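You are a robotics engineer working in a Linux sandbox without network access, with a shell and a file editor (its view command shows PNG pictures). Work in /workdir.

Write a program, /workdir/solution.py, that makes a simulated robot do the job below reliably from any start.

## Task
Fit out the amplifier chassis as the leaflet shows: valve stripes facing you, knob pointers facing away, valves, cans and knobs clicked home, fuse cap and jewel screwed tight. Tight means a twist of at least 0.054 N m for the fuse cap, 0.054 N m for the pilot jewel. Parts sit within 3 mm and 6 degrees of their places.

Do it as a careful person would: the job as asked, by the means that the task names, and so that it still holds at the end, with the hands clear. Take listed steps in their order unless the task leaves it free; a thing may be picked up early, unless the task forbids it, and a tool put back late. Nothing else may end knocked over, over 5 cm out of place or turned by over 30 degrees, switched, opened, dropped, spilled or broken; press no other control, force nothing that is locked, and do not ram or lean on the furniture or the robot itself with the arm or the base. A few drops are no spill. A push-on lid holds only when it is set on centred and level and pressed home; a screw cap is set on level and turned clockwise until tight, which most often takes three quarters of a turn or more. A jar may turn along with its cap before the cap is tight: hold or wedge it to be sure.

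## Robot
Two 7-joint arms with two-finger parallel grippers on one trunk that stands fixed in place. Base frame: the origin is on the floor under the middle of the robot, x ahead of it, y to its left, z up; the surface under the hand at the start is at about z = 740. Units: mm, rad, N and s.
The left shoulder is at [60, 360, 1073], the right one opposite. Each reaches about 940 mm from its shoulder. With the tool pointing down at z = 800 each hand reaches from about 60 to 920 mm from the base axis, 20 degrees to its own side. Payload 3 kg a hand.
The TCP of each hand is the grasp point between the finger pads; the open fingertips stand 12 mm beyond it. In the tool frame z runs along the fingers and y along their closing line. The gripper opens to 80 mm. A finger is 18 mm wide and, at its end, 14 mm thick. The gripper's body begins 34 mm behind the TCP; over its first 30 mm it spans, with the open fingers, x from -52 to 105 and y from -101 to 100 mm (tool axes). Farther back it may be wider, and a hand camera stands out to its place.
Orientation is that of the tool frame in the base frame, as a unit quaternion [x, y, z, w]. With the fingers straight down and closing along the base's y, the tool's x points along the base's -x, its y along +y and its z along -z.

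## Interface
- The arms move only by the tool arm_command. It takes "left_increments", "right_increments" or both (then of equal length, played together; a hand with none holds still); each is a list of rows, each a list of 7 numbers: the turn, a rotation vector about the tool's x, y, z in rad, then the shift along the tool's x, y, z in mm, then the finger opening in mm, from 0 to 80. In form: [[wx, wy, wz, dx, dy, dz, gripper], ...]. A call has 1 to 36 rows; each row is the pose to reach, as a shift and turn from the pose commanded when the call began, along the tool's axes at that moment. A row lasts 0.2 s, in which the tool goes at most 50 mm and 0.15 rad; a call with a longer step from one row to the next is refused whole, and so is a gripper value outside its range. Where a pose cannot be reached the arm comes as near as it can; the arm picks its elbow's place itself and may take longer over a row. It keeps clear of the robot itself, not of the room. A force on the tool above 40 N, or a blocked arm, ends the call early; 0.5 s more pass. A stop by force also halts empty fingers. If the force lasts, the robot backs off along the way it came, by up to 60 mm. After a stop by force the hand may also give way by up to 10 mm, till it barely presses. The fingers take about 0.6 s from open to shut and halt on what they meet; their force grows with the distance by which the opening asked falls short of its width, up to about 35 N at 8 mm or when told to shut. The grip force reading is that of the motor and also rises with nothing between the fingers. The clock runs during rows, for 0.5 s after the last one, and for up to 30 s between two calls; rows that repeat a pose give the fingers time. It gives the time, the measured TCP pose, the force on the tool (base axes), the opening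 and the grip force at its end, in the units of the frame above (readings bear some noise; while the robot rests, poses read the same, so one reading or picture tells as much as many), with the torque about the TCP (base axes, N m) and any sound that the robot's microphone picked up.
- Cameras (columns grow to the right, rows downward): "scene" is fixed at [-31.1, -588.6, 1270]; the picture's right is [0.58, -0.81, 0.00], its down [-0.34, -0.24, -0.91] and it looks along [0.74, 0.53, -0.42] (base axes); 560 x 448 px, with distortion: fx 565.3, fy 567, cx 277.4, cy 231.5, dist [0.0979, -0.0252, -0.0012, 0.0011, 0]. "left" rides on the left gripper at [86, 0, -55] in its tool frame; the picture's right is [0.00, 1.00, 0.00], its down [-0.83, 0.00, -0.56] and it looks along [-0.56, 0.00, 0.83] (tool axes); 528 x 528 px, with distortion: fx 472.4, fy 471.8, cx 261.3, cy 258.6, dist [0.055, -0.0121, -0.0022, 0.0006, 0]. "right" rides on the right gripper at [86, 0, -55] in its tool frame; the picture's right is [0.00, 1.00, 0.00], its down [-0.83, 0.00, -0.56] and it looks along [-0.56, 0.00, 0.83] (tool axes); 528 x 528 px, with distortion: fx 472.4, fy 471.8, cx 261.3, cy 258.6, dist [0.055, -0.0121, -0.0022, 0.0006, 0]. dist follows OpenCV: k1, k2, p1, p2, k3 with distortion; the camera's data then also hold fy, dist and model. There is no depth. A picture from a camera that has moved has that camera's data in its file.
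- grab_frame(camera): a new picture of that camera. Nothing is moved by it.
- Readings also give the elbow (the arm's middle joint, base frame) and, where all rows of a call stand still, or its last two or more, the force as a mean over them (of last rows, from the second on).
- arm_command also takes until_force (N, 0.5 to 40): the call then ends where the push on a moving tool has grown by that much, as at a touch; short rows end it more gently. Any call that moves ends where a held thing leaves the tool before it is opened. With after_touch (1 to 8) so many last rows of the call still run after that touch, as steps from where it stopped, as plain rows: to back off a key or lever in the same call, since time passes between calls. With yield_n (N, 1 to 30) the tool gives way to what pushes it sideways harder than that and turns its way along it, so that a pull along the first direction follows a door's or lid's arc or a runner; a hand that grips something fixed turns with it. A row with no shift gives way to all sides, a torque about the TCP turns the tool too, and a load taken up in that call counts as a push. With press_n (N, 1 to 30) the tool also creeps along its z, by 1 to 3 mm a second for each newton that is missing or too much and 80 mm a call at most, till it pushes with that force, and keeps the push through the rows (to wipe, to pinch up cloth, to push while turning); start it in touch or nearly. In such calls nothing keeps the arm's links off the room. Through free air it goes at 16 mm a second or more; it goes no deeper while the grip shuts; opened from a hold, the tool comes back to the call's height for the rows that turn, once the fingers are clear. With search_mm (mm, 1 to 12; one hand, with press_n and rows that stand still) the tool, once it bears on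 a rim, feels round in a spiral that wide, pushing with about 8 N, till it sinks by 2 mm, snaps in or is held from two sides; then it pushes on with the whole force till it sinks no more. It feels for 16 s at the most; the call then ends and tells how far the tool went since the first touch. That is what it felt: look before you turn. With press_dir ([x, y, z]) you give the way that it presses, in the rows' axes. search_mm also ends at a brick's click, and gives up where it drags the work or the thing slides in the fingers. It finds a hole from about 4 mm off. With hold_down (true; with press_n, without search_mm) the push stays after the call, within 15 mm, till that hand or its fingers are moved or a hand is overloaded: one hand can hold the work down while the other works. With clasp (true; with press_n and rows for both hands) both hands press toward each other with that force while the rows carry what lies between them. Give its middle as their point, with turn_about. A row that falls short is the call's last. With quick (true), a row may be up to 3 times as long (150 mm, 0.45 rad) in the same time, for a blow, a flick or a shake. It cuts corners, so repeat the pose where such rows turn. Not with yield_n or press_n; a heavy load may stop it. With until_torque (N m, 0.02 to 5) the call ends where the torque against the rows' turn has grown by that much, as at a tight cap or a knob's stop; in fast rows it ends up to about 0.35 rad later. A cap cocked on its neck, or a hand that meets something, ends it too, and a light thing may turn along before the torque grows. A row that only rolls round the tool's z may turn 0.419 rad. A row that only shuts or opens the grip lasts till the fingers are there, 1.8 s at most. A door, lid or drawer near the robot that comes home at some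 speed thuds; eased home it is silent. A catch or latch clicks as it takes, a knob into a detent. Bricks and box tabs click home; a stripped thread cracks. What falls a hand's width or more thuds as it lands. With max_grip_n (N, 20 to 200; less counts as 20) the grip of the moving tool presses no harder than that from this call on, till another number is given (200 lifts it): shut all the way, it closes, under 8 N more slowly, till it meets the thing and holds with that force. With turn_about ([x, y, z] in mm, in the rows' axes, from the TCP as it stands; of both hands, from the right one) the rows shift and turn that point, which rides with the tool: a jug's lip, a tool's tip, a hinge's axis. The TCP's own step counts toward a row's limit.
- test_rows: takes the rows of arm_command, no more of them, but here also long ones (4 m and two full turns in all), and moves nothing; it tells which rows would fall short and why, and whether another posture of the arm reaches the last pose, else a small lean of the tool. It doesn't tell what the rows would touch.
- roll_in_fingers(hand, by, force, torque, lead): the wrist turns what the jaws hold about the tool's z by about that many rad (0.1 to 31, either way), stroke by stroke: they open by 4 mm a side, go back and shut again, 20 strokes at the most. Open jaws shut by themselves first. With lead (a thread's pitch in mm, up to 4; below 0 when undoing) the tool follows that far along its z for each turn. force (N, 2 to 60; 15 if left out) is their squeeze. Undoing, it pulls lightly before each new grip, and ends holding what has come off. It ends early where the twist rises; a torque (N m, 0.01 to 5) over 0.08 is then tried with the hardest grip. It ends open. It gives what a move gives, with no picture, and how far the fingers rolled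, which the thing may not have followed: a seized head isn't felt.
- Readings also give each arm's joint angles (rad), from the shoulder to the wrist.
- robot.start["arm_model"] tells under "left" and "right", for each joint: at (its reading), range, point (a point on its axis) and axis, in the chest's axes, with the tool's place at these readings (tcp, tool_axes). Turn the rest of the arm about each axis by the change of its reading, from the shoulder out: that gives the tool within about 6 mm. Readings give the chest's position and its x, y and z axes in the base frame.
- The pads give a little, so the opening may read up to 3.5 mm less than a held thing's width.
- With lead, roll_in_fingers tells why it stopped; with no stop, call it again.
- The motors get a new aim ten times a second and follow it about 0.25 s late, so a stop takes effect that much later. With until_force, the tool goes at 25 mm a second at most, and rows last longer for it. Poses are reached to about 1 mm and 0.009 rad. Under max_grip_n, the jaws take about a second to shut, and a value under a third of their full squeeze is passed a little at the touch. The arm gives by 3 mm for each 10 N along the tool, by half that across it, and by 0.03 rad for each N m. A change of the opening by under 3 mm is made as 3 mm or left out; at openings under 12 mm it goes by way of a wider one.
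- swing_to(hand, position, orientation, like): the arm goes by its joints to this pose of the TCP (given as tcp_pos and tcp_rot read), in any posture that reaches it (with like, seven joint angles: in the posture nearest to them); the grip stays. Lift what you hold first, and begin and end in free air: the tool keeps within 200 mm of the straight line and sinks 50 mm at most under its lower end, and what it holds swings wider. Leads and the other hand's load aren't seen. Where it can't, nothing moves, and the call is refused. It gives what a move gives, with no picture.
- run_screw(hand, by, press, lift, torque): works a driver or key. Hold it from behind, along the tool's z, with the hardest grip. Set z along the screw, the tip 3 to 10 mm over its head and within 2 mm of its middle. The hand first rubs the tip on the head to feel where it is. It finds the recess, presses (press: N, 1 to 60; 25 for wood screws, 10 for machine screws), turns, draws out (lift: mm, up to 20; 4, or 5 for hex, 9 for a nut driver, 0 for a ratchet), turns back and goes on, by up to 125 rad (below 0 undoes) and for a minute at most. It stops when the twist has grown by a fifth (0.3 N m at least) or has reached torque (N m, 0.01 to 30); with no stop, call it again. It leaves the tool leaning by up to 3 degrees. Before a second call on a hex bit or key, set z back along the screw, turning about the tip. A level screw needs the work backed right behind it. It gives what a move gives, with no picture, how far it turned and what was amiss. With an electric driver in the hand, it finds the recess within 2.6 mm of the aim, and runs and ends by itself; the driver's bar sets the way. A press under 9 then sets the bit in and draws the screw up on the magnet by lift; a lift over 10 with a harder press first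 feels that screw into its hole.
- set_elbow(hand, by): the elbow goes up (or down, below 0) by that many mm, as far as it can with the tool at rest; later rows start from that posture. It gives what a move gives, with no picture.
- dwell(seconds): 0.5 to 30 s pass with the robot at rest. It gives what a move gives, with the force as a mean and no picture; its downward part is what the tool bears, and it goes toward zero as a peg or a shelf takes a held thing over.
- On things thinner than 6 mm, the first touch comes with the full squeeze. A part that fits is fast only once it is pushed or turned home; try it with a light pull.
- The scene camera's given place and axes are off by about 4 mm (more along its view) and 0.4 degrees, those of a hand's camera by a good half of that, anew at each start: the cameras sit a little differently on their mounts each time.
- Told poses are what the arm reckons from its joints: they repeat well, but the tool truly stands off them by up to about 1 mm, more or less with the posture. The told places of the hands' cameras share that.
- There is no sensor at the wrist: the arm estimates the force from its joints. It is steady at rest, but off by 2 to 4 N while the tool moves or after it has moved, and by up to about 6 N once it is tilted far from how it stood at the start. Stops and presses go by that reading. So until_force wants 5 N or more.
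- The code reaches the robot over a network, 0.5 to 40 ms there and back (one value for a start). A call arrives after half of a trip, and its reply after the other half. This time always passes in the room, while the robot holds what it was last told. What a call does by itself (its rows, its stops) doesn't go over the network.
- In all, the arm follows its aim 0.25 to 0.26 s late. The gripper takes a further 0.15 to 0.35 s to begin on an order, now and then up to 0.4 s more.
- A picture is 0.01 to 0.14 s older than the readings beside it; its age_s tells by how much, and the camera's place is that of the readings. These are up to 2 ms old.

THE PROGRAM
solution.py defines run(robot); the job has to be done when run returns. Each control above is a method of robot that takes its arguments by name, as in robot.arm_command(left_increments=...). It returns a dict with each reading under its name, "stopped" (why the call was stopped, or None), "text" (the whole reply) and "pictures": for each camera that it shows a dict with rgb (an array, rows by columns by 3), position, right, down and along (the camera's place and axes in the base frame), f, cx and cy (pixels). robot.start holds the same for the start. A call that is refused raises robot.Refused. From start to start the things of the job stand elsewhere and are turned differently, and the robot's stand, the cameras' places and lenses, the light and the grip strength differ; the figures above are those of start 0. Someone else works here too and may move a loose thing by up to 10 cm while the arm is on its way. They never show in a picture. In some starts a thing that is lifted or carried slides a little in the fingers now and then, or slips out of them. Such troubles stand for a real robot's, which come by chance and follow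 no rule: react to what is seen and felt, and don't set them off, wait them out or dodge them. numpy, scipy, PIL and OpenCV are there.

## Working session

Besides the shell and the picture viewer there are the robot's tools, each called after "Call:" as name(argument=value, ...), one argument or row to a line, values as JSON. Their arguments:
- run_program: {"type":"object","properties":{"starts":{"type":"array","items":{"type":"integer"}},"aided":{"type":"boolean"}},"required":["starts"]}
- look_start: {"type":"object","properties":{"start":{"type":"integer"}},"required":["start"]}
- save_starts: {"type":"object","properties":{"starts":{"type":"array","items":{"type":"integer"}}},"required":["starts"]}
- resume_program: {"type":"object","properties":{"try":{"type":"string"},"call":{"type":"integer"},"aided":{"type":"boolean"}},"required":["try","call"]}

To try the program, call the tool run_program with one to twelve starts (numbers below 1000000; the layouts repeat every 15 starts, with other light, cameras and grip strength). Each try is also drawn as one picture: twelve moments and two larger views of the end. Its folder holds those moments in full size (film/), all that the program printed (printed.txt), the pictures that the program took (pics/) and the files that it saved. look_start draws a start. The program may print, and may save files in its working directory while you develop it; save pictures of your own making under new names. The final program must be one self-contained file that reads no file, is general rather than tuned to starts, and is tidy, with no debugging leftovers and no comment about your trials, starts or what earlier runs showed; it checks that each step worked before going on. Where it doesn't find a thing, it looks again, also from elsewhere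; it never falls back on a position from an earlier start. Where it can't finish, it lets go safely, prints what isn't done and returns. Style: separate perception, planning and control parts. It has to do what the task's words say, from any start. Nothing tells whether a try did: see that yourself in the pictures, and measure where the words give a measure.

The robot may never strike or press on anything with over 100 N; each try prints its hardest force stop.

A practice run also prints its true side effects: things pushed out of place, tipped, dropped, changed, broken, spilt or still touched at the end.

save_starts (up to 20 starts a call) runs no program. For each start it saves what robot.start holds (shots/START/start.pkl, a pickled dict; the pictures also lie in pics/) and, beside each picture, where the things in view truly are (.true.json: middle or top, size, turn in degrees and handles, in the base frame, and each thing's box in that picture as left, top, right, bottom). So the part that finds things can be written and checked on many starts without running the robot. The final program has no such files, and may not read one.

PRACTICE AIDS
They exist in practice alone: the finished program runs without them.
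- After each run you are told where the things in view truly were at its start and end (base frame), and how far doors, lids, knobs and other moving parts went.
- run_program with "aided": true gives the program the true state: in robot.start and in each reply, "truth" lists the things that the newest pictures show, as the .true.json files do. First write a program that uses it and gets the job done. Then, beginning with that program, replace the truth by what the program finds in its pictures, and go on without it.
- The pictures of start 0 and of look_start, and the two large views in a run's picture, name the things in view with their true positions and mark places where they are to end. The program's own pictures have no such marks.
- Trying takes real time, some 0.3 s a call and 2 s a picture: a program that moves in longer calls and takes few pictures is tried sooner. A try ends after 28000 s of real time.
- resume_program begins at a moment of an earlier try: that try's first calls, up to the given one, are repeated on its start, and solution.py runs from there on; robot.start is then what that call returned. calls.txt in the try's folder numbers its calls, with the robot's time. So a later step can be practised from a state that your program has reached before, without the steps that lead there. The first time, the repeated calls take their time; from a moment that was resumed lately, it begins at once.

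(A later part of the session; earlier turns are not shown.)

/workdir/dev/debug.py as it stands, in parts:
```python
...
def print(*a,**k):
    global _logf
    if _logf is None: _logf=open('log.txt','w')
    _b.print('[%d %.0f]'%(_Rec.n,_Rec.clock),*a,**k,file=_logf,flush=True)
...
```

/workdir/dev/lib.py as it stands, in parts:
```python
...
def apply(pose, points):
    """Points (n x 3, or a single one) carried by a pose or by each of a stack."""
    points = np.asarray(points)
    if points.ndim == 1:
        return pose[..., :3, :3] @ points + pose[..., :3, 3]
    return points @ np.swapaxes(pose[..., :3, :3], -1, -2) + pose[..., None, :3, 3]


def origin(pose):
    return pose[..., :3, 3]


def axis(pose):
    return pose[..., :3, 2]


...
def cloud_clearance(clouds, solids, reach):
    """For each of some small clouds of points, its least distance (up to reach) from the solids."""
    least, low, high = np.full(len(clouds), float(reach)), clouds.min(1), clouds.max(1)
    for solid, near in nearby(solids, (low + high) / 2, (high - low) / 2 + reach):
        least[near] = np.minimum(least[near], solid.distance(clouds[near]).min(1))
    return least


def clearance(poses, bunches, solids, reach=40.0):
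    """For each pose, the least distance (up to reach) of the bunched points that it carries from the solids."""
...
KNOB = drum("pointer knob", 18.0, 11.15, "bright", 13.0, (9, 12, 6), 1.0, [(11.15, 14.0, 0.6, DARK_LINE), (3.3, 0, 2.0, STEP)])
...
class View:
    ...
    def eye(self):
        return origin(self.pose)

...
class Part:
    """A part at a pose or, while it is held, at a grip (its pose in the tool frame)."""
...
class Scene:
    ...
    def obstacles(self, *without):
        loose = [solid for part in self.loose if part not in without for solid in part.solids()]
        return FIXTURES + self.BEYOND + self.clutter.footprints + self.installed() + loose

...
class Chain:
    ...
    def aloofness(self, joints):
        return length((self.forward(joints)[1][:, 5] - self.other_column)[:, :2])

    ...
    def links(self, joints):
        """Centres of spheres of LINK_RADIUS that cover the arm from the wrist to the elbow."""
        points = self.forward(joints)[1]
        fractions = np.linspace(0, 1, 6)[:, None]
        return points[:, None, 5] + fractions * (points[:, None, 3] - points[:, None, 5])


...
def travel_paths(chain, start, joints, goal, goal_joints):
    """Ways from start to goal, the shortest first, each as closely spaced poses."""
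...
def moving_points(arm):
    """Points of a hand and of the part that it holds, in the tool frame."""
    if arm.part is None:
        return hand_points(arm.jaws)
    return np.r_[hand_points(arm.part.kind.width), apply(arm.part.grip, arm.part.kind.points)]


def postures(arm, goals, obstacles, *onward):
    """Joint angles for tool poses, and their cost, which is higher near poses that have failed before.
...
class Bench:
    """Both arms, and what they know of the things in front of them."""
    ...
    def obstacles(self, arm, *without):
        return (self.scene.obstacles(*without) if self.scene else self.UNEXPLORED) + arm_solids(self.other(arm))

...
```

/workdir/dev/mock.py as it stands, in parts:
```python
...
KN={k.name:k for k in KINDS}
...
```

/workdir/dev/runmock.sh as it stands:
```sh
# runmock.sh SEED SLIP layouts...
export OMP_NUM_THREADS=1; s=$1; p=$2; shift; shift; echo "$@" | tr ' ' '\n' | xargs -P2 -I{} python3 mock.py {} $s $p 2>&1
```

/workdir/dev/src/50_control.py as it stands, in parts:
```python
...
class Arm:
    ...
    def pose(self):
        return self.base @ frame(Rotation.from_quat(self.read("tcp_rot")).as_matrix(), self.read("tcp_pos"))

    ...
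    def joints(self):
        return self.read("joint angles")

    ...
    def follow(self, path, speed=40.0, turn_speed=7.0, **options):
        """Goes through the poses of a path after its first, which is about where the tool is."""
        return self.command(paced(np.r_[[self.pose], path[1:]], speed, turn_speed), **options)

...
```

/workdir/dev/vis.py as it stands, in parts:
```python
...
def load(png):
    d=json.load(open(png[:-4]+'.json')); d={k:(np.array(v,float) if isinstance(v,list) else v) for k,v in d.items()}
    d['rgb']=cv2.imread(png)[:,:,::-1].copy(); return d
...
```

```bash
cd /workdir/dev; grep -n "slip\|SLIP" mock.py | cut -c1-220; cd ../tmp; for l in 6 7 8; do echo == $l; grep -v "elbow\|mine\|grip \|track\|descent\|take \|pressing\|pressed\|touch" mock_${l}_32.txt | cut -c1-150 | cut -d' ' -f3- | sed 's/(np.float64//' | uniq -c | tail -28; done
```

```text
1:"""Kinematic mock: python3 mock.py LAYOUT SEED [slip probability] ; log in tmp/mock_L_S.txt"""
6:st,seed=int(sys.argv[1]),int(sys.argv[2]); SLIP=float(sys.argv[3]) if len(sys.argv)>3 else 0.0
114:        if t is not None and d.sum()>50 and len(t.by)==1 and not s.seat_at(t) and rng.random()<SLIP:
116:                del t.by[a.side]; t.pose=t.pose@turn(X,rng.normal(0,40)); s.note('SLIP OUT',t.kind.name,t.middle); s.rest(t); a.opening=0; return s.reply('left the hand')
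== 6
      1 fuse cap at (-10, -150): the left arm has no way to go
      2 detour left
      1 fuse cap at (-10, -150): the left arm has no way to go
      2 detour left
      1 fuse cap at (-10, -150): the left arm has no way to go
      2 detour left
      1 fuse cap at (-10, -150): the left arm has no way to go
      2 detour left
      1 fuse cap at (-10, -150): the left arm has no way to go
      2 detour left
      1 fuse cap at (-10, -150): the left arm has no way to go
      2 detour left
      1 fuse cap at (-10, -150): the left arm has no way to go
      2 detour left
      1 fuse cap at (-10, -150): the left arm has no way to go
      2 detour left
      1 fuse cap at (-10, -150): the left arm has no way to go
      2 detour left
      1 fuse cap at (-10, -150): the left arm has no way to go
      2 detour left
      1 fuse cap at (-10, -150): the left arm has no way to go
      2 detour left
      1 fuse cap at (-10, -150): the left arm has no way to go
      2 detour left
      1 fuse cap at (-10, -150): the left arm has no way to go
      1    !! GAVE UP fuse cap at (-10, -150)
      1 the left arm has no way to go
      1 Not done: fuse cap at (-10, -150), pointer knob at (-72, 155), pointer knob at (-72, 97), pointer knob at (-72, 39), pointer knob at (-72,
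== 7
      1 visits ['s87 p0 r38', 's24 p135 r-90', 's87 p0 r0']
      1    !! SLIP OUT power valve [-71.1  73.   65.9]
      1    !! drop power valve -44.69995294733958
      1 power valve at (62, 28): the power valve left the right hand
      1 PICK ('right', 's18 p90 r14', np.float64(46.8), 'cost 2.6 effort 1.1')
      1    !! slide power valve
      1 visits ['s87 p0 r-38', 's87 p0 r38', 's87 p0 r0']
      1    !! slide power valve
      1 visits ['s87 p0 r-38', 's87 p0 r38', 's87 p0 r0']
      1    !! SLIP OUT power valve [-122.7  -31.6  102.6]
      1    !! drop power valve -116.23974295304733
      1 power valve at (62, 28): the power valve left the left hand
      1 PICK ('left', 's87 p-90 r2', np.float64(46.8), 'cost 3.8 effort 2.1')
      1    !! slide power valve
      1 visits ['s24 p90 r0', 's24 p90 r45', 's24 p135 r0']
      1    !! slide power valve
      1 visits ['s24 p90 r0', 's24 p90 r45', 's24 p135 r0']
      1 visits ['s87 p0 r-38', 's87 p0 r38', 's87 p0 r0']
      1    !! SLIP OUT power valve [-98.1 -39.6 160.2]
      1    !! drop power valve -111.74653644035206
      1 power valve at (62, 28): the power valve left the right hand
      1 PICK ('right', 's52 p90 r180', np.float64(46.8), 'cost 2.7 effort 1.1')
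      1    !! slide power valve
      1 visits ['s87 p0 r-38', 's87 p0 r38', 's24 p90 r0']
      1 visits ['s87 p0 r-38', 's87 p0 r38', 's87 p0 r0']
      1    !! GAVE UP power valve at (62, 28)
      1    !! slide power valve
      1 Not done: power valve at (62, 28), power valve at (62, -28), power valve at (62, -84), rectifier valve at (-10, -56), preamp valve at (-10,
== 8
      1 PICK None
      1 DRAG None
      1 preamp valve at (-10, 60): the preamp valve cannot be got at
      1 PICK None
      1 DRAG None
      1 preamp valve at (-10, 60): the preamp valve cannot be got at
      1 PICK None
      1 DRAG None
      1 preamp valve at (-10, 60): the preamp valve cannot be got at
      1 PICK None
      1 DRAG None
      1 preamp valve at (-10, 60): the preamp valve cannot be got at
      1 PICK None
      1 DRAG None
      1 preamp valve at (-10, 60): the preamp valve cannot be got at
      1 PICK None
      1 DRAG None
      1 preamp valve at (-10, 60): the preamp valve cannot be got at
      1 PICK None
      1 DRAG None
      1 preamp valve at (-10, 60): the preamp valve cannot be got at
      1 PICK None
      1 DRAG None
      1 preamp valve at (-10, 60): the preamp valve cannot be got at
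      1 PICK None
      1 DRAG None
      1 preamp valve at (-10, 60): the preamp valve cannot be got at
      1 PICK None
```

```bash
kill -- -$(cat /tmp/bash_jobs.1000/01714e7eb9f2/pid); cd /workdir/tmp; n=$(grep -n "no way to go" mock_6_32.txt | tail -40 | head -1 | cut -d: -f1); n=$(grep -n "===== fuse cap" mock_6_32.txt | cut -d: -f1); sed -n "$n,+60p" mock_6_32.txt | cut -c1-170; n=$(grep -n "cannot be got at" mock_8_32.txt | head -1 | cut -d: -f1); echo; sed -n "$((n-14)),+16p" mock_8_32.txt | cut -c1-170
```

```text
[1723 2850] ===== fuse cap at (-10, -150)
[1727 2857] PICK ('left', 's23 p0 r-30', np.float64(34.3), 'cost 1.3 effort 0.0')
[1729 2864] elbow right rise 17 off [-0.09, -0.0, 0.07, -0.0, 0.04, 0.0, -0.04] moved [0.0, 0.0]
[1732 2870] track agree 0.50 colour 0.30 moved [ 0.3  0.1 -0.4]
[1734 2873] descent short 0.0
[1735 2874] take left fuse cap opening 19.3
[1735 2877]    !! slide fuse cap
[1737 2877] grip left 1 agree 0.50 moved [ 5.7 -0.4  4.7] 11.2 deg s29 p11 r-31
[1737 2884]    !! SLIP OUT fuse cap [-108.1 -186.3   21.4]
[1737 2884]    !! drop fuse cap -15.651565417206893
[1739 2885] fuse cap at (-10, -150): the fuse cap left the left hand
[1759 2918] elbow left rise 10 off [-0.07, 0.0, 0.08, -0.0, -0.06, 0.0, 0.03] moved [0.0, 0.0]
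[1762 2922] PICK ('left', 's18 p-75 r-73', np.float64(34.3), 'cost 6.7 effort 2.5')
[1765 2928] track agree 0.50 colour 0.30 moved [ 0.3  0.  -0.6]
[1767 2931] descent short 0.0
[1768 2932] take left fuse cap opening 19.3
[1768 2934]    !! slide fuse cap
[1770 2934] grip left 1 agree 0.50 moved [-0.7 -0.3  3.1] 3.3 deg s19 p-78 r-73
[1770 2941]    !! SLIP OUT fuse cap [-116.9 -189.5   64.7]
[1770 2941]    !! drop fuse cap -102.57838798377252
[1772 2942] fuse cap at (-10, -150): the fuse cap left the left hand
[1794 2979] elbow left rise 36 off [-0.05, 0.0, 0.06, -0.0, -0.05, 0.01, 0.03] moved [0.0, 0.0]
[1795 2979] PICK ('left', 's23 p0 r-60', np.float64(34.3), 'cost 1.3 effort 0.0')
[1798 2981] track agree 0.50 colour 0.30 moved [ 0.2 -0.   0.4]
[1798 2989]    !! out of reach left [1.31, 1.7, -0.16, 1.14, -2.2, 2.24, 0.27]
[1798 2989]    !! collision left -22.5 [-120.2 -191.5  -69.6] [(-89, array([198.5,   0. , -87.5])), (-88, array([ 93.,   0., -59.]))]
[1799 2990]    !! out of reach left [1.31, 1.7, -0.16, 1.14, -2.2, 2.24, 0.27]
[1800 2990] descent short 15.7
[1800 2992]    !! out of reach left [1.31, 1.7, -0.16, 1.14, -2.2, 2.24, 0.27]
[1801 2992] fuse cap at (-10, -150): the fingers met something on their way to the fuse cap
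[1802 2993] elbow left rise 20 off [-0.0, 0.05, 0.0, -0.01, -0.01, -0.0, -0.01] moved [0.0, 0.0]
[1802 3000]    !! collision left -22.5 [-175.6 -163.    -4.7] [(-89, array([198.5,   0. , -87.5]))]
[1806 3005] elbow left rise 15 off [-0.05, 0.0, 0.06, -0.0, -0.05, 0.01, 0.03] moved [0.0, 0.0]
[1807 3005] PICK ('left', 's23 p0 r-60', np.float64(34.3), 'cost 1.1 effort 0.0')
[1810 3007] track agree 0.50 colour 0.30 moved [-0.2  0.5  0.4]
[1810 3015]    !! out of reach left [1.31, 1.7, -0.16, 1.14, -2.2, 2.23, 0.27]
[1810 3015]    !! collision left -22.5 [-120.3 -191.7  -69.4] [(-89, array([198.5,   0. , -87.5])), (-88, array([ 93.,   0., -59.]))]
[1811 3016]    !! out of reach left [1.31, 1.7, -0.16, 1.14, -2.2, 2.23, 0.27]
[1812 3016] descent short 15.7
[1812 3018]    !! out of reach left [1.31, 1.7, -0.16, 1.14, -2.2, 2.23, 0.27]
[1813 3018] fuse cap at (-10, -150): the fingers met something on their way to the fuse cap
[1814 3019] elbow left rise 20 off [-0.0, 0.05, 0.0, -0.01, -0.0, -0.0, -0.0] moved [0.0, 0.0]
[1814 3026]    !! collision left -22.5 [-175.8 -163.2   -4.4] [(-89, array([198.5,   0. , -87.5]))]
[1818 3030] elbow left rise 15 off [-0.05, 0.0, 0.06, -0.0, -0.04, 0.01, 0.03] moved [0.0, 0.0]
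[1819 3030] PICK ('left', 's23 p0 r-60', np.float64(34.3), 'cost 1.1 effort 0.0')
[1822 3033] track agree 0.50 colour 0.30 moved [0.5 0.  0.2]
[1822 3040]    !! out of reach left [0.69, 1.43, 0.31, 0.54, 0.23, 1.98, -1.97]
[1822 3040]    !! collision left -25.9 [-120.6 -191.9  -12.2] [(-88, array([ 93.,   0., -59.])), (-86, array([ -2. ,   0. , -27.1])), (-23, array([ -72., -150.,   19.]))]
[1823 3044]    !! out of reach left [0.69, 1.43, 0.31, 0.54, 0.23, 1.98, -1.97]
[1824 3044] descent short 41.7
[1824 3048]    !! out of reach left [0.69, 1.43, 0.31, 0.54, 0.23, 1.98, -1.97]
[1825 3048] fuse cap at (-10, -150): the fingers met something on their way to the fuse cap
[1825 3057]    !! collision left -25.8 [-126.3 -210.8   14.4] [(-86, array([ -2. ,   0. , -27.1]))]
[1830 3064] PICK ('left', 's23 p0 r-60', np.float64(34.3), 'cost 1.3 effort 0.0')
[1833 3066] track agree 0.50 colour 0.30 moved [0.2 0.5 0.2]
[1833 3074]    !! out of reach left [0.65, 1.45, 0.43, 0.54, 0.12, 1.97, -1.94]
[1833 3074]    !! collision left -25.8 [-120.2 -191.7  -12.4] [(-88, array([ 93.,   0., -59.])), (-86, array([ -2. ,   0. , -27.1])), (-23, array([ -72., -150.,   19.]))]
[1834 3078]    !! out of reach left [0.65, 1.45, 0.43, 0.54, 0.12, 1.97, -1.94]
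[1835 3078] descent short 41.7
[1835 3082]    !! out of reach left [0.65, 1.45, 0.43, 0.54, 0.12, 1.97, -1.94]
[1836 3082] fuse cap at (-10, -150): the fingers met something on their way to the fuse cap

[1054 1709] visits ['s63 p0 r0', 's63 p0 r-12', 's63 p0 r12']
[1055 1715]    !! slide preamp valve
[1059 1719] grip left 2 agree 0.50 moved [-0.6 -0.2  6.4] 6.7 deg s20 p104 r180
[1059 1719] visits ['s63 p0 r0', 's63 p0 r-12', 's63 p0 r12']
[1063 1721] grip left 2 agree 0.50 moved [-0.3 -0.3  0.4] 0.8 deg s20 p103 r-173
[1066 1725] take right preamp valve opening 30.64
[1071 1733] grip right 1 agree 0.50 moved [-0.3 -0.2  0.3] 0.3 deg s63 p0 r-0
[1071 1738]    !! SLIP OUT preamp valve [-110.7  -38.8  102.8]
[1071 1738]    !! drop preamp valve -125.11251374492534
[1073 1739] preamp valve at (-10, 60): the preamp valve left the right hand
[1083 1752] elbow right rise 32 off [0.06, -0.0, -0.05, -0.0, -0.03, 0.0, 0.03] moved [0.0, 0.0]
[1085 1757] elbow left rise 72 off [-0.16, -0.0, 0.16, -0.0, 0.07, 0.0, -0.06] moved [0.0, 0.0]
[1096 1771] PICK None
[1096 1771] DRAG None
[1096 1771] preamp valve at (-10, 60): the preamp valve cannot be got at
[1100 1789] PICK None
[1100 1789] DRAG None
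```

```bash
cd /workdir/dev; cat mock.py
```

```text
"""Kinematic mock: python3 mock.py LAYOUT SEED [slip probability] ; log in tmp/mock_L_S.txt"""
import sys,types,time,pickle,traceback,builtins
import numpy as np
import lib; from lib import *; from rec import records
KN={k.name:k for k in KINDS}
st,seed=int(sys.argv[1]),int(sys.argv[2]); SLIP=float(sys.argv[3]) if len(sys.argv)>3 else 0.0
rng=np.random.default_rng(seed); logf=open(f'/workdir/tmp/mock_{st}_{seed}.txt','w')
np.set_printoptions(precision=1,suppress=True,linewidth=200)
class Refused(Exception): pass
class Thing:
    def __init__(s,kind,pose): s.kind,s.pose,s.by,s.seat,s.turned=kind,pose,{},None,0.0
    middle=property(lambda s:apply(s.pose,s.kind.middle))
    def solids(s): return [b.at(s.pose) for b in s.kind.body]
class Robot:
    Refused=Refused
    def __init__(s):
        s.start=records(f'/workdir/runs/008_start{st}')[0][2]; s.C=pickle.load(open(f'/workdir/tmp/set{st}.pkl','rb'))['left']['C']
        s.things=[Thing(KN[n],p@turn(Z,rng.uniform(0,360))) for n,p,*_ in pickle.load(open(f'/workdir/tmp/det{st}.pkl','rb'))]
        s.clutter=pickle.load(open(f'/workdir/tmp/clut{st}.pkl','rb')); s.clock=0; s.n=0; s.pics=0; s.events=[]; s.arm={}; s.cpu=time.process_time(); s.cputot=0
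        for side in ('left','right'):
            a=Arm(s,side); a.reckon_from(s.C); s.arm[side]=types.SimpleNamespace(chain=a.chain,pose=a.pose,joints=a.joints,opening=80.0,side=side,twist=0.0,force=0.0)
    def tick(s): c=time.process_time()-s.cpu; s.clock+=min(c,30); s.cputot+=c
    def note(s,*a): s.events.append(a[0]); log('   !!',*a)
    def held(s,a): return next((t for t in s.things if a.side in t.by),None)
    def reply(s,stopped=None,text=''):
        r=dict(stopped=stopped,text=text,clock=s.clock,pictures={}); s.n+=1
        for side,a in s.arm.items():
            T=s.C@a.pose; r.update({side+'_tcp_pos':origin(T),side+'_tcp_rot':Rotation.from_matrix(T[:3,:3]).as_quat(),side+'_joint angles':a.joints,side+'_opening':a.opening,side+'_force':[0,0,a.force],side+'_wrist_torque':[0,0,a.twist]})
        s.cpu=time.process_time(); return r
    def grab_frame(s,camera):
        s.tick(); s.pics+=1; p=dict(s.start['pictures'][camera]); p['rgb']=np.full((528,528,3),100,np.uint8); r=s.reply(); r['pictures']={camera:p}; return r
    def set_elbow(s,hand,by):
        s.tick(); a=s.arm[hand]; ch=a.chain; j=a.joints[None].copy(); z0=ch.forward(j)[1][0,3,2]; free=np.ones((1,7),bool); n=0
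        for n in range(80):
            t,p,ax=ch.forward(j); J=np.concatenate([np.cross(ax[0],origin(t[0])-p[0])/300,ax[0]],1); null=np.linalg.svd(J.T)[2][-1]
            c=[j+sg*0.06*null for sg in (1,-1)]; c=[q+ch.step(q,a.pose[None],free)[0] for q in c]; z=[ch.forward(q)[1][0,3,2] for q in c]; k=int(np.argmax(z))
            if z[k]<p[0,3,2]+0.3 or z[k]>z0+by+3 or (c[k]<ch.range[0]+0.03).any() or (c[k]>ch.range[1]-0.03).any(): break
            j=c[k]
        a.joints=j[0]; s.clock+=0.7+0.05*n; s.elbows=getattr(s,'elbows',0)+1
        return s.reply()
    def roll_in_fingers(s,hand,by,force,torque,lead):
        s.tick(); a=s.arm[hand]; t=min(s.things,key=lambda u:length(u.middle-origin(a.pose))); s.clock+=8
        if t.turned>=720: return s.reply('the twist at the wrist rose')
        t.turned+=20; s.rest(t); return s.reply()
    def seat_at(s,t):
        for seat in SEATS:
            if seat.kind is t.kind and length((origin(t.pose)-origin(seat.pose))[:2])<6 and axis(t.pose)[2]>0.98 and origin(t.pose)[2]-origin(seat.pose)[2]<seat.entry+2: return seat
    def sink(s,t):
        "how far the held thing is below where it would touch"
        seat=s.seat_at(t)
        if seat:
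            h=origin(t.pose)[2]-origin(seat.pose)[2]
            if t.seat: return -h
            ok=length((origin(t.pose)-origin(seat.pose))[:2])<seat.play*1.3
            return ({CLICKED:7,DROPPED:0,SCREWED:3-min(t.turned,720)/240}[seat.fastening] if ok else seat.entry)-h
        P=t.kind.lowest_line(t.pose); return (ground_level(P)-P[:,2]).max()
    def place(s,a,pose):
        t=s.held(a)
        if t is not None and len(t.by)==1:
            new=pose@t.by[a.side]
            if s.seat_at(t): t.turned+=-wrap(heading(new)-heading(t.pose))
            t.pose=new
        a.pose=pose
    def bump(s,a):
        o=s.arm['left' if a.side=='right' else 'right']; t=s.held(a)
        solids=FIXTURES+s.clutter.footprints+[b for u in s.things if u is not t for b in u.solids()]+hand_solids(o.pose,o.opening)+link_solids(o.chain,o.joints)
        c=clearance(a.pose[None],hand_points(a.opening),solids,1)[0]
        if c<-1.5: s.why=[(i-len(solids),q.bounds.mean(0)) for i,q in enumerate(solids) if clearance(a.pose[None],hand_points(a.opening),[q],1)[0]<-1.5]
        if t is not None and not s.seat_at(t) and len(t.by)==1 and origin(t.pose)[2]>30 and origin(a.pose)[2]>60:
            c=min(c,clearance(t.pose[None],t.kind.points,solids[:-14],1)[0])
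        return c
    def jaws(s,a,o):
        t=s.held(a)
        if t is not None:
            if o>t.kind.width:
                del t.by[a.side]; a.opening=o; a.twist=0
                if not t.by: s.rest(t)
            return
        if o<a.opening-1:
            for t in s.things:
                g=inverse(a.pose)@t.pose; sp=apply(g,np.linspace(0,1,60)[:,None]*Z*t.kind.length)
                d=np.hypot(np.maximum(abs(sp[:,0])-9,0),np.maximum(abs(sp[:,2]-3)-9,0)); i=d.argmin()
                if d[i]<1 and abs(sp[i,1])<a.opening/2 and o<t.kind.width:
                    station=held_at(g); off=abs(apply(g,station)[1])
                    if off>4: s.note('offcentre grasp',t.kind.name,off)
                    if not t.by and not s.seat_at(t):
                        g=frame_along(axis(g)*[1,0,1],g[:3,0],apply(g,station)*[1,0,1])@shift(*-station)
                        ab=shift(z=3); g=ab@turn(Y,rng.normal(0,1.5))@inverse(ab)@g
                    t.by[a.side]=g; a.opening=t.kind.width-1; return
        a.opening=o
    def rest(s,t):
        seat=s.seat_at(t)
        if seat:
            if seat.fastening==DROPPED or (seat.fastening==SCREWED and t.turned>=720): t.seat=seat
            if t.seat: t.pose=seat.pose@turn(Z,heading(inverse(seat.pose)@t.pose))
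            return
        if s.sink(t)<-6: s.note('drop',t.kind.name,s.sink(t))
        ring=[h for h in holder_poses(t.kind) if length(origin(h)-origin(t.pose))<8]
        if axis(t.pose)[2]<-0.88 and t.kind.family=='small': t.pose=frame_along(-Z,t.pose[:3,0],origin(t.pose))
        elif axis(t.pose)[2]>(0.88 if t.kind.family=='small' else 0.96) and (ring or t.kind.family in('small','can')):
            t.pose=frame_along(Z,t.pose[:3,0],origin(ring[0]) if ring else origin(t.pose))
            if ring: return
        else:
            ax=unit(axis(t.pose)*[1,1,0]+1e-3*X); t.pose=frame_along(ax,t.pose[:3,0],t.middle)@shift(*-t.kind.middle)
        t.pose=set_on_ground(t.kind,t.pose)
    def arm_command(s,until_force=None,press_n=None,press_dir=None,search_mm=None,max_grip_n=None,**kw):
        s.tick(); (k,rows),=kw.items(); a=s.arm[k.split('_')[0]]; rows=np.array(rows,float)
        assert 1<=len(rows)<=36 and np.isfinite(rows).all()
        poses=a.pose@frame(rotation(rows[:,:3]),rows[:,3:6]); d,ang=gap(np.r_[[a.pose],poses[:-1]],poses)
        if d.max()>50 or np.radians(ang.max())>0.15 or rows[:,6].max()>80: s.note('refused',d.max(),ang.max()); raise Refused('step')
        s.clock+=0.5+(np.maximum(d/25,0.2).sum() if until_force else 0.2*len(rows)); text=''; stopped=None; a.force=0
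        if abs(rows[0,6]-a.opening)>2 and d.max()<0.1: s.clock+=0.7
        s.jaws(a,rows[0,6]); t=s.held(a)
        if t is not None and d.sum()>50 and len(t.by)==1 and not s.seat_at(t) and rng.random()<SLIP:
            if rng.random()<0.3:
                del t.by[a.side]; t.pose=t.pose@turn(X,rng.normal(0,40)); s.note('SLIP OUT',t.kind.name,t.middle); s.rest(t); a.opening=0; return s.reply('left the hand')
            ab=shift(z=3); t.by[a.side]=shift(rng.normal(0,2),0,rng.uniform(0,5))@ab@turn(Y,rng.normal(0,6))@inverse(ab)@t.by[a.side]; s.note('slide',t.kind.name)
        dragged=None
        if t is None and a.opening<1: dragged=min(s.things,key=lambda u:min(b.distance(apply(a.pose,Z*12)[None])[0] for b in u.solids()))
        if dragged is not None and min(b.distance(apply(a.pose,Z*12)[None])[0] for b in dragged.solids())>30: dragged=None
        worst=9
        for pose in poses:
            j=a.chain.follow(blend(a.pose,pose,np.array([0,0.5,1])),a.joints)
            if j is None: s.note('out of reach',a.side,np.round(a.joints,2).tolist()); break
            j=j[-1:]
            before=a.pose; a.joints=j[0]; s.place(a,pose)
            if dragged is not None:
                if press_n:
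                    ab=frame_along(Z,axis(dragged.pose),dragged.middle)[:3,:3]; m=(origin(pose)-origin(before))@ab*[0.9,0.5,0]
                    dragged.pose=set_on_ground(dragged.kind,shift(*ab@m)@dragged.pose)
                elif until_force and min(b.distance(apply(a.pose,Z*12)[None])[0] for b in dragged.solids())<0.5: stopped='touch'; break
                continue
            if t is not None and len(t.by)==1 and origin(pose)[2]<origin(before)[2]-0.01 and s.sink(t)>0 and not press_n and not t.turned>1:
                if not until_force and s.sink(t)>2: s.note('ram',t.kind.name,s.sink(t))
                if until_force: s.place(a,shift(z=s.sink(t))@a.pose); stopped='touch'; break
            worst=min(worst,s.bump(a))
        if worst<-1.5: s.note('collision',a.side,'%.1f'%worst,origin(a.pose),getattr(s,'why',0)); s.why=0
        if t is not None and s.seat_at(t):
            seat=s.seat_at(t)
            if press_n and press_n>20 and seat.fastening==CLICKED and not t.seat and abs(wrap(heading(t.pose)-heading(seat.pose)))<(5 if t.kind.family=='valve' else 999):
                s.place(a,shift(z=origin(seat.pose)[2]-origin(t.pose)[2])@a.pose); t.seat=seat; text='heard: snap'
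            if seat.fastening==SCREWED: a.twist=0.2*(t.turned>725)
        elif t is not None: t.seat=None; t.turned=0
        return s.reply(stopped,text)
R=Robot()
def log(*a,**k): builtins.print('[%d %.0f]'%(R.n,R.clock),*a,file=logf,flush=True)
def nearest(kind,pose): return min((t for t in R.things if t.kind is kind),key=lambda t:length(t.middle-apply(pose,kind.middle)))
def seen(t,like,mm=0.25,deg=0.3):
    if t.kind is FUSE and axis(t.pose)@axis(like)<-0.5: t.pose=upended(FUSE,t.pose); t.by={k:upended(FUSE,g) for k,g in t.by.items()}
    c=shift(*t.kind.middle); p=t.pose@c@nudge(np.r_[rng.normal(0,mm,3),rng.normal(0,deg,3)*(not stands(t.pose))])@inverse(c)
    return frame_along(axis(p),like[:3,0],origin(p))
def m_fit(kind,tool,grip,views):
    t=nearest(kind,tool@grip)
    if length(t.middle-apply(tool@grip,kind.middle))>30: return grip,0.05
    return inverse(tool)@seen(t,tool@grip),0.5
def m_track(kind,pose,view,others=()):
    t=nearest(kind,pose)
    return (seen(t,pose),0.5) if length(t.middle-apply(pose,kind.middle))<6 else (pose,0.05)
def marker(real,kinds):
    def f(pose,view):
        _,_,ex=real(pose,view); t=min((t for t in R.things if t.kind in kinds),key=lambda t:length(origin(t.pose)-origin(pose)))
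        az=heading(inverse(pose)@t.pose)
        return (az+rng.normal(0,0.5),0.8,ex) if ex[int(round(az))%360] else (None,0.0,ex)
    return f
def m_find(colours,counts,expected,thorough):
    out=[]
    for t in R.things:
        if not t.by and not t.seat and any(c.view.shows((t.middle+Z*t.kind.width/3)[None])[0] for c in colours) or thorough and not t.by and not t.seat:
            out.append(Sighting(t.kind,seen(t,turn(Z,77)@turn(Y,13)),1,1,1))
    return out
class MColours:
    def __init__(s,v): s.view=v
    def explain(s,x): pass
def m_clutter(self,c,p): self.footprints=R.clutter.footprints
def GRIP(grip):
    g=inverse(grip); a=-axis(g); pitch=angle_between(a,Z)
    return 's%.0f p%.0f r%.0f'%(apply(g,Z*3)[2],pitch*np.sign(-g[2,0]+1e-6),np.degrees(np.arctan2(-g[0,1],g[1,1]))%360-180)
Clutter.update=m_clutter
vars(lib).update(print=log,fit_in_hand=m_fit,track=m_track,find_stripe=marker(find_stripe,MARKED[:3]),find_pointer=marker(find_pointer,[KNOB]),find_parts=m_find,Colours=MColours,
  colour_score=lambda k,p,c:(np.array([0.3]),0),find_chassis=lambda v,a:R.C,calibrate=lambda v,c:(CAMERA,np.eye(4)),measure_mat_tone=lambda v:np.zeros(3),
  GRIP=GRIP,TRUTH=lambda *a:0,SHOW=lambda *a:0,GIVE_UP=lambda j,s:R.note('GAVE UP',s),OVERTIME=lambda:R.clock>3500,SKIP=lambda s:False)
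import os
if os.environ.get('KEEP'):
    keep=min(R.things,key=lambda t:length(t.middle[:2]-eval(os.environ['KEEP']))); open_seat=[q for q in SEATS if q.kind is keep.kind][-1]; done=[q for q in SEATS if q is not open_seat]
    done=done[:SEATS.index(open_seat)]
    R.things=[keep]+[Thing(q.kind,q.pose) for q in done]
    for t,q in zip(R.things[1:],done): t.seat=q
    _i=Scene.__init__
    def init(self): _i(self); self.fitted={q:Part(q.kind,q.pose) for q in done}
    Scene.__init__=init; lib.SKIP=lambda q:q is not open_seat
exec(os.environ.get('EXEC',''))
try: run(R)
except Exception: log(traceback.format_exc()); print(traceback.format_exc()[-900:])
from collections import Counter
good=sum(t.seat is not None and (t.kind not in MARKED or abs(wrap(heading(t.pose)-heading(t.seat.pose)))<5) for t in R.things)
print(st,seed,'seated %d/%d'%(good,len(R.things)),'sim %.0f cpu %.0f calls %d pics %d'%(R.clock,R.cputot,R.n,R.pics),'elbows',R.elbows,'MB',__import__('resource').getrusage(0).ru_maxrss//1024,dict(Counter(R.events)),flush=True)
```

```bash
cd /workdir/dev; sed -i 's/^  colour_score=lambda/  is_reversed=lambda *a:False,holder_is_empty=lambda v:False,colour_score=lambda/' mock.py; time timeout 570 bash runmock.sh 33 0.04 6 7 8 10 11 3 2>&1 | cut -c1-220
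```

```text
7 33 seated 16/16 sim 1640 cpu 87 calls 932 pics 217 elbows 31 MB 161 {'slide': 2, 'SLIP OUT': 1, 'collision': 2}
6 33 seated 16/16 sim 1755 cpu 105 calls 978 pics 233 elbows 39 MB 161 {'SLIP OUT': 3, 'collision': 3, 'drop': 1}
8 33 seated 16/16 sim 1414 cpu 78 calls 810 pics 173 elbows 27 MB 162 {'slide': 1}
10 33 seated 16/16 sim 1457 cpu 98 calls 806 pics 185 elbows 22 MB 161 {'slide': 2}
3 33 seated 16/16 sim 1401 cpu 81 calls 789 pics 186 elbows 18 MB 162 {'slide': 3}
11 33 seated 14/16 sim 1639 cpu 257 calls 877 pics 194 elbows 92 MB 162 {'SLIP OUT': 1, 'drop': 1, 'slide': 1, 'GAVE UP': 1}
real	7m52.248s
user	13m27.057s
sys	0m0.989s
```

```bash
cd /workdir/tmp; grep -h -B2 -A1 "collision" mock_7_33.txt mock_6_33.txt | cut -c1-190; n=$(grep -n "=====" mock_11_33.txt | tail -1 | cut -d: -f1); sed -n "$n,+40p" mock_11_33.txt | cut -c1-170; cd ../dev; python3 - <<'EOF'
import pickle,numpy as np
from lib import *
for n,p,*_ in pickle.load(open('/workdir/tmp/det11.pkl','rb')):
    if 'knob' in n: print(n,apply(p,KNOB.middle).round(),axis(p).round(2))
EOF
```

```text
[269 465] take left rectifier valve opening 31.799999999999997
[269 467]    !! SLIP OUT rectifier valve [-86.2 269.8 -48.9]
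[270 468]    !! collision left -15.3 [-66.8 289.  -33.8] [(-50, array([-91.5, 282.5, -36.6]))]
[271 468] rectifier valve at (-10, -56): the rectifier valve left the left hand
[271 474]    !! collision left -14.6 [-219.7  484.6  365.7] [(-50, array([-91.5, 282.5, -36.6]))]
[273 475] elbow left rise 18 off [0.11, -0.0, -0.09, -0.0, -0.05, 0.0, 0.05] moved [0.0, 0.0]
--
[98 163] visits ['s87 p0 r38', 's87 p0 r-38', 's87 p0 r0']
[99 167]    !! SLIP OUT power valve [-110.7  210.3   18.8]
[100 169]    !! collision left -2.9 [-132.8  226.1   35.7] [(-47, array([-105.1,  197.7,   15.2]))]
[101 169] power valve at (62, 28): the power valve left the left hand
--
[843 1512]    !! SLIP OUT pointer knob [204.4 319.2 -45.3]
[845 1514] pointer knob at (-72, 39): the pointer knob left the left hand
[845 1518]    !! collision left -6.3 [-168.   535.4  365.4] [(-27, array([204.4, 319.2, -41.9]))]
[852 1526] elbow right rise 12 off [-0.26, 0.01, 0.29, -0.0, -0.06, 0.02, 0.05] moved [0.0, 0.0]
--
[940 1680] descent short 0.0
[941 1682] take right pointer knob opening 21.3
[941 1685]    !! collision right -2.7 [-119.7  -26.9   21.6] [(-85, array([ -2. ,   0. , -27.1]))]
[943 1685] grip right 1 agree 0.50 moved [ 0.3  0.2 -0.2] 1.9 deg s16 p41 r54
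[766 1338] ===== pointer knob at (-72, 39)
[770 1348] elbow left rise 9 off [-0.14, 0.0, 0.13, -0.0, -0.09, 0.01, 0.07] moved [0.0, 0.0]
[771 1348] PICK ('left', 's6 p90 r57', np.float64(36.3), 'cost 6.1 effort 4.0')
[774 1350] track agree 0.50 colour 0.30 moved [-0.3  0.4 -0.2]
[776 1353] descent short 0.0
[777 1355] take left pointer knob opening 21.3
[779 1357] grip left 1 agree 0.50 moved [-0.  -0.2 -0.4] 0.5 deg s6 p90 r57
[781 1364] grip left 1 agree 0.50 moved [0.6 0.3 0.2] 0.9 deg s7 p91 r57
[789 1383] elbow right rise 16 off [-0.06, 0.0, 0.1, 0.0, -0.12, -0.01, 0.05] moved [0.0, 0.0]
[792 1392] elbow right rise 11 off [-0.05, 0.0, 0.11, -0.0, -0.13, 0.0, 0.04] moved [0.0, 0.0]
[793 1392] PICK ('right', 's15 p-62 r-125', np.float64(36.3), 'cost 6.3 effort 2.0')
[796 1401] elbow right rise 25 off [0.1, 0.0, -0.15, 0.01, 0.21, -0.03, -0.1] moved [0.0, 0.0]
[797 1401] track agree 0.50 colour 0.30 moved [0.2 0.5 0.3]
[799 1404] descent short 0.0
[800 1405] take right pointer knob opening 21.3
[802 1408] grip right 1 agree 0.50 moved [ 0.4 -0.4 -0.2] 0.7 deg s14 p-61 r-125
[803 1412] elbow right rise 73 off [0.02, 0.23, -0.07, -0.44, 0.12, 0.17, -0.07] moved [0.0, 0.0]
[803 1412] detour right
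[804 1413] elbow right rise 73 off [0.02, 0.23, -0.07, -0.44, 0.12, 0.17, -0.07] moved [0.0, 0.0]
[804 1413] pointer knob at (-72, 39): the right arm has no way to go
[805 1418] elbow right rise 73 off [0.02, 0.23, -0.07, -0.44, 0.12, 0.17, -0.07] moved [0.0, 0.0]
[805 1418] detour right
[806 1419] elbow right rise 73 off [0.02, 0.23, -0.07, -0.44, 0.12, 0.17, -0.07] moved [0.0, 0.0]
[806 1419] pointer knob at (-72, 39): the right arm has no way to go
[807 1425] elbow right rise 73 off [0.02, 0.23, -0.07, -0.44, 0.12, 0.17, -0.07] moved [0.0, 0.0]
[807 1425] detour right
[808 1426] elbow right rise 73 off [0.02, 0.23, -0.07, -0.44, 0.12, 0.17, -0.07] moved [0.0, 0.0]
[808 1426] pointer knob at (-72, 39): the right arm has no way to go
[809 1432] elbow right rise 73 off [0.02, 0.23, -0.07, -0.44, 0.12, 0.17, -0.07] moved [0.0, 0.0]
[809 1432] detour right
[810 1433] elbow right rise 73 off [0.02, 0.23, -0.07, -0.44, 0.12, 0.17, -0.07] moved [0.0, 0.0]
[810 1433] pointer knob at (-72, 39): the right arm has no way to go
[811 1438] elbow right rise 73 off [0.02, 0.23, -0.07, -0.44, 0.12, 0.17, -0.07] moved [0.0, 0.0]
[811 1438] detour right
[812 1439] elbow right rise 73 off [0.02, 0.23, -0.07, -0.44, 0.12, 0.17, -0.07] moved [0.0, 0.0]
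[812 1439] pointer knob at (-72, 39): the right arm has no way to go
[813 1445] elbow right rise 73 off [0.02, 0.23, -0.07, -0.44, 0.12, 0.17, -0.07] moved [0.0, 0.0]
[813 1445] detour right
[814 1446] elbow right rise 73 off [0.02, 0.23, -0.07, -0.44, 0.12, 0.17, -0.07] moved [0.0, 0.0]
[814 1446] pointer knob at (-72, 39): the right arm has no way to go
[815 1451] elbow right rise 73 off [0.02, 0.23, -0.07, -0.44, 0.12, 0.17, -0.07] moved [0.0, 0.0]
pointer knob [ 149. -395.  -54.] [ 0.   -1.    0.02]
pointer knob [-193. -354.  -54.] [-0.99  0.16  0.05]
pointer knob [-165.  -64.  -42.] [-1.    0.08 -0.05]
pointer knob [-150. -218.  -42.] [ 0.35  0.94 -0.01]
```

```bash
cd /workdir/dev; cat > hook_noway.py <<'EOF'
_t=Bench.travel
def travel(self,arm,goals,costs=0.0,detour=True):
    try: return _t(self,arm,goals,costs,detour)
    except Lost: raise
    except Trouble:
        if not detour:
            pickle.dump(dict(side=arm.side,chain=arm.chain,pose=arm.pose,joints=arm.joints,jaws=arm.jaws,part=arm.part and (arm.part.kind.name,arm.part.grip),obs=self.obstacles(arm),goals=goals),open('/workdir/tmp/noway.pkl','wb')); print('dumped'); os._exit(0)
        raise
Bench.travel=travel
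EOF
EXEC="exec(open('hook_noway.py').read())" OMP_NUM_THREADS=1 python3 mock.py 11 33 0.04; cat > t_noway.py <<'EOF'
from rv import *
import types
d=pickle.load(open('/workdir/tmp/noway.pkl','rb'))
arm=types.SimpleNamespace(chain=d['chain'],pose=d['pose'],joints=d['joints'],jaws=d['jaws'],failed=[],part=d['part'] and Part(KN[d['part'][0]],np.eye(4),d['part'][1]))
obs=d['obs']; goals=np.reshape(d['goals'],(-1,4,4)); print(arm.joints,origin(arm.pose),axis(arm.pose),arm.chain.aloofness(arm.joints[None]))
J,c=postures(arm,goals,obs); print(c)
i=c.argmin(); pts=moving_points(arm); print(J[i],clearance(arm.pose[None],pts,obs))
for path in travel_paths(arm.chain,arm.pose,arm.joints,goals[i],J[i]):
    room=clearance(path,pts,obs); j=arm.chain.follow(path,arm.joints)
    k=next((k for k in range(2,len(path)+1) if arm.chain.follow(path[:k],arm.joints) is None),None) if j is None else None
    print(len(path),'room %.0f'%room.min(),room.argmin(),'fails at %d'%k if j is None else ((j[-1]-J[i]).round(1),cloud_clearance(arm.chain.links(j),obs,70).min().round(),arm.chain.aloofness(j).min().round()))
EOF
OMP_NUM_THREADS=1 python3 t_noway.py
```

```text
[ 1.03  1.54 -0.07  0.26 -0.21  0.92  0.61] [-106.22  296.65   35.53] [ 0.41  0.24 -0.88] [386.6]
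[0.56 0.55 0.56 0.55 0.56 0.55 0.66 0.65 0.62 0.61]
[-0.41 -0.65  0.    2.27  0.    1.52 -1.2 ] [40.]
66 room 40 0 fails at 2
66 room 13 3 fails at 23
93 room 40 0 fails at 18
93 room 40 0 fails at 18
98 room 40 0 fails at 18
98 room 40 0 fails at 18
104 room 40 0 fails at 18
104 room 40 0 fails at 18
101 room 12 27 fails at 24
101 room 12 27 fails at 24
112 room 40 0 fails at 18
112 room 40 0 fails at 18
111 room -2 27 fails at 6
111 room -2 27 fails at 6
102 room 40 0 fails at 12
102 room 40 0 fails at 12
123 room 25 31 fails at 21
123 room 25 31 fails at 21
112 room 40 0 fails at 11
112 room 40 0 fails at 11
```

```bash
cd /workdir/runs; grep -h "no way to go\|cannot meet\|cannot be looked\|stopped on its way" 01[2-7]_*/log.txt | cut -d' ' -f3- | sed 's/at ([-0-9, ]*)//' | sort | uniq -c; grep -c "detour" 01[4-7]_*/log.txt | grep -v ":0" | tr '\n' ' '; grep -h "no way to go" ../tmp/mock_*_3[13].txt | cut -d' ' -f3- | sort | uniq -c
```

```text
     39 meet: the left arm has no way to go
    273 meet: the right arm has no way to go
      3 power valve : the left arm has no way to go
      9 preamp valve : the left arm has no way to go
     52 preamp valve : the right arm has no way to go
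      4 rectifier valve : the hands cannot meet at the rectifier valve
     30 rectifier valve : the right arm has no way to go
     27 screening can : the left arm has no way to go
      2 the left arm has no way to go
      6 the right arm has no way to go
      3 trouble the right arm has no way to go
014_start114/log.txt:2 015_start13/log.txt:1 015_start3/log.txt:1 017_start123/log.txt:2 017_start124/log.txt:1 017_start125/log.txt:3 017_start126/log.txt:1 017_start128/log.txt:3 017_start129/log.txt:1 017_start130/log.txt:2 017_start131/log.txt:2 
```

```bash
cd /workdir/runs; grep -c "no way to go" 01[2-7]_*/log.txt | grep -v ":0"; grep -c "no way to go" ../tmp/mock_*_3[13].txt | grep -v ":0"; for f in $(grep -l "no way to go" 01[4-7]_*/log.txt); do echo $f; grep -B3 -A1 "no way to go" $f | cut -c1-150 | head -12; done
```

```text
012_start103/log.txt:154
012_start104/log.txt:114
012_start106/log.txt:101
012_start108/log.txt:53
012_start111/log.txt:17
014_start119/log.txt:1
015_start13/log.txt:1
015_start3/log.txt:2
017_start128/log.txt:1
014_start119/log.txt
[281 568] grip right 1 agree 0.60 moved [-0.7 -0.  -1.4] 3.1 deg s24 p87 r-180
[281 568]    mine rectifier [-162.8   69.1   33.9] ax [-0.99, -0.14, 0.05] mk ?-171 | err [0.9 0.1 2.2] true yaw -82.0 tilt 91 my tilt 87
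[281 568] visits ['s71 p0 r0', 's71 p0 r-12', 's71 p0 r12']
[282 570] meet: the left arm has no way to go
[286 579] grip right 2 agree 0.43 moved [-0.4 -0.   0.3] 2.5 deg s24 p90 r-180
015_start13/log.txt
[81 174] grip right 1 agree 0.54 moved [ 0.4 -0.   0. ] 0.6 deg s23 p-35 r30
[81 174]    mine fuse [  76.1 -348.3   29.3] ax [-0.01, -0.01, 1.0] mk ?-0 | err [ 0.4 -0.7 -0.7] true yaw -13.0 tilt 1 my tilt 1
[81 174] detour right
[82 180] trouble the right arm has no way to go
[86 190]    mine pilot [-132.4 -155.3  -43. ] ax [-0.0, 0.0, 1.0] mk ?-0
015_start3/log.txt
[83 162] detour right
[85 168] elbow right rise 28 off [0.41, -0.04, -0.32, -0.0, -0.21, 0.02, 0.21] moved [0.66, 0.16]
[86 169] elbow right rise 8 off [0.41, -0.04, -0.32, -0.01, -0.21, 0.02, 0.21] moved [0.37, 0.11]
[86 169] trouble the right arm has no way to go
[87 170] elbow right rise 8 off [0.41, -0.04, -0.32, -0.01, -0.21, 0.02, 0.21] moved [0.0, 0.0]
--
[101 204] grip left 1 agree 0.55 moved [-0.8  0.1 -1. ] 5.3 deg s17 p-41 r60
[101 204]    mine pilot [ -39.5 -227.4   27.4] ax [0.04, 0.09, 1.0] mk ?0
[103 210] elbow left rise 28 off [0.48, -0.05, -0.38, -0.0, -0.22, 0.03, 0.21] moved [0.88, 0.2]
[103 210] trouble the right arm has no way to go
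[111 223] elbow right rise 12 off [-0.13, 0.0, 0.15, -0.0, -0.05, 0.01, 0.03] moved [0.3, 0.0]
017_start128/log.txt
[453 804]    >> arm_command ['right hand out of reach, approached as far as the arm can: row 26 (row 26: the arm would meet the other arm; short by 17
[453 804] travel short right [345. 146.] [0.53, 0.05, 0.38, 2.34, -0.77, 1.6, -1.7]
[453 804] detour right
[454 810] meet: the right arm has no way to go
[458 818] grip left 2 agree 0.50 moved [-0.8  0.3  0.9] 0.6 deg s30 p91 r-180
```

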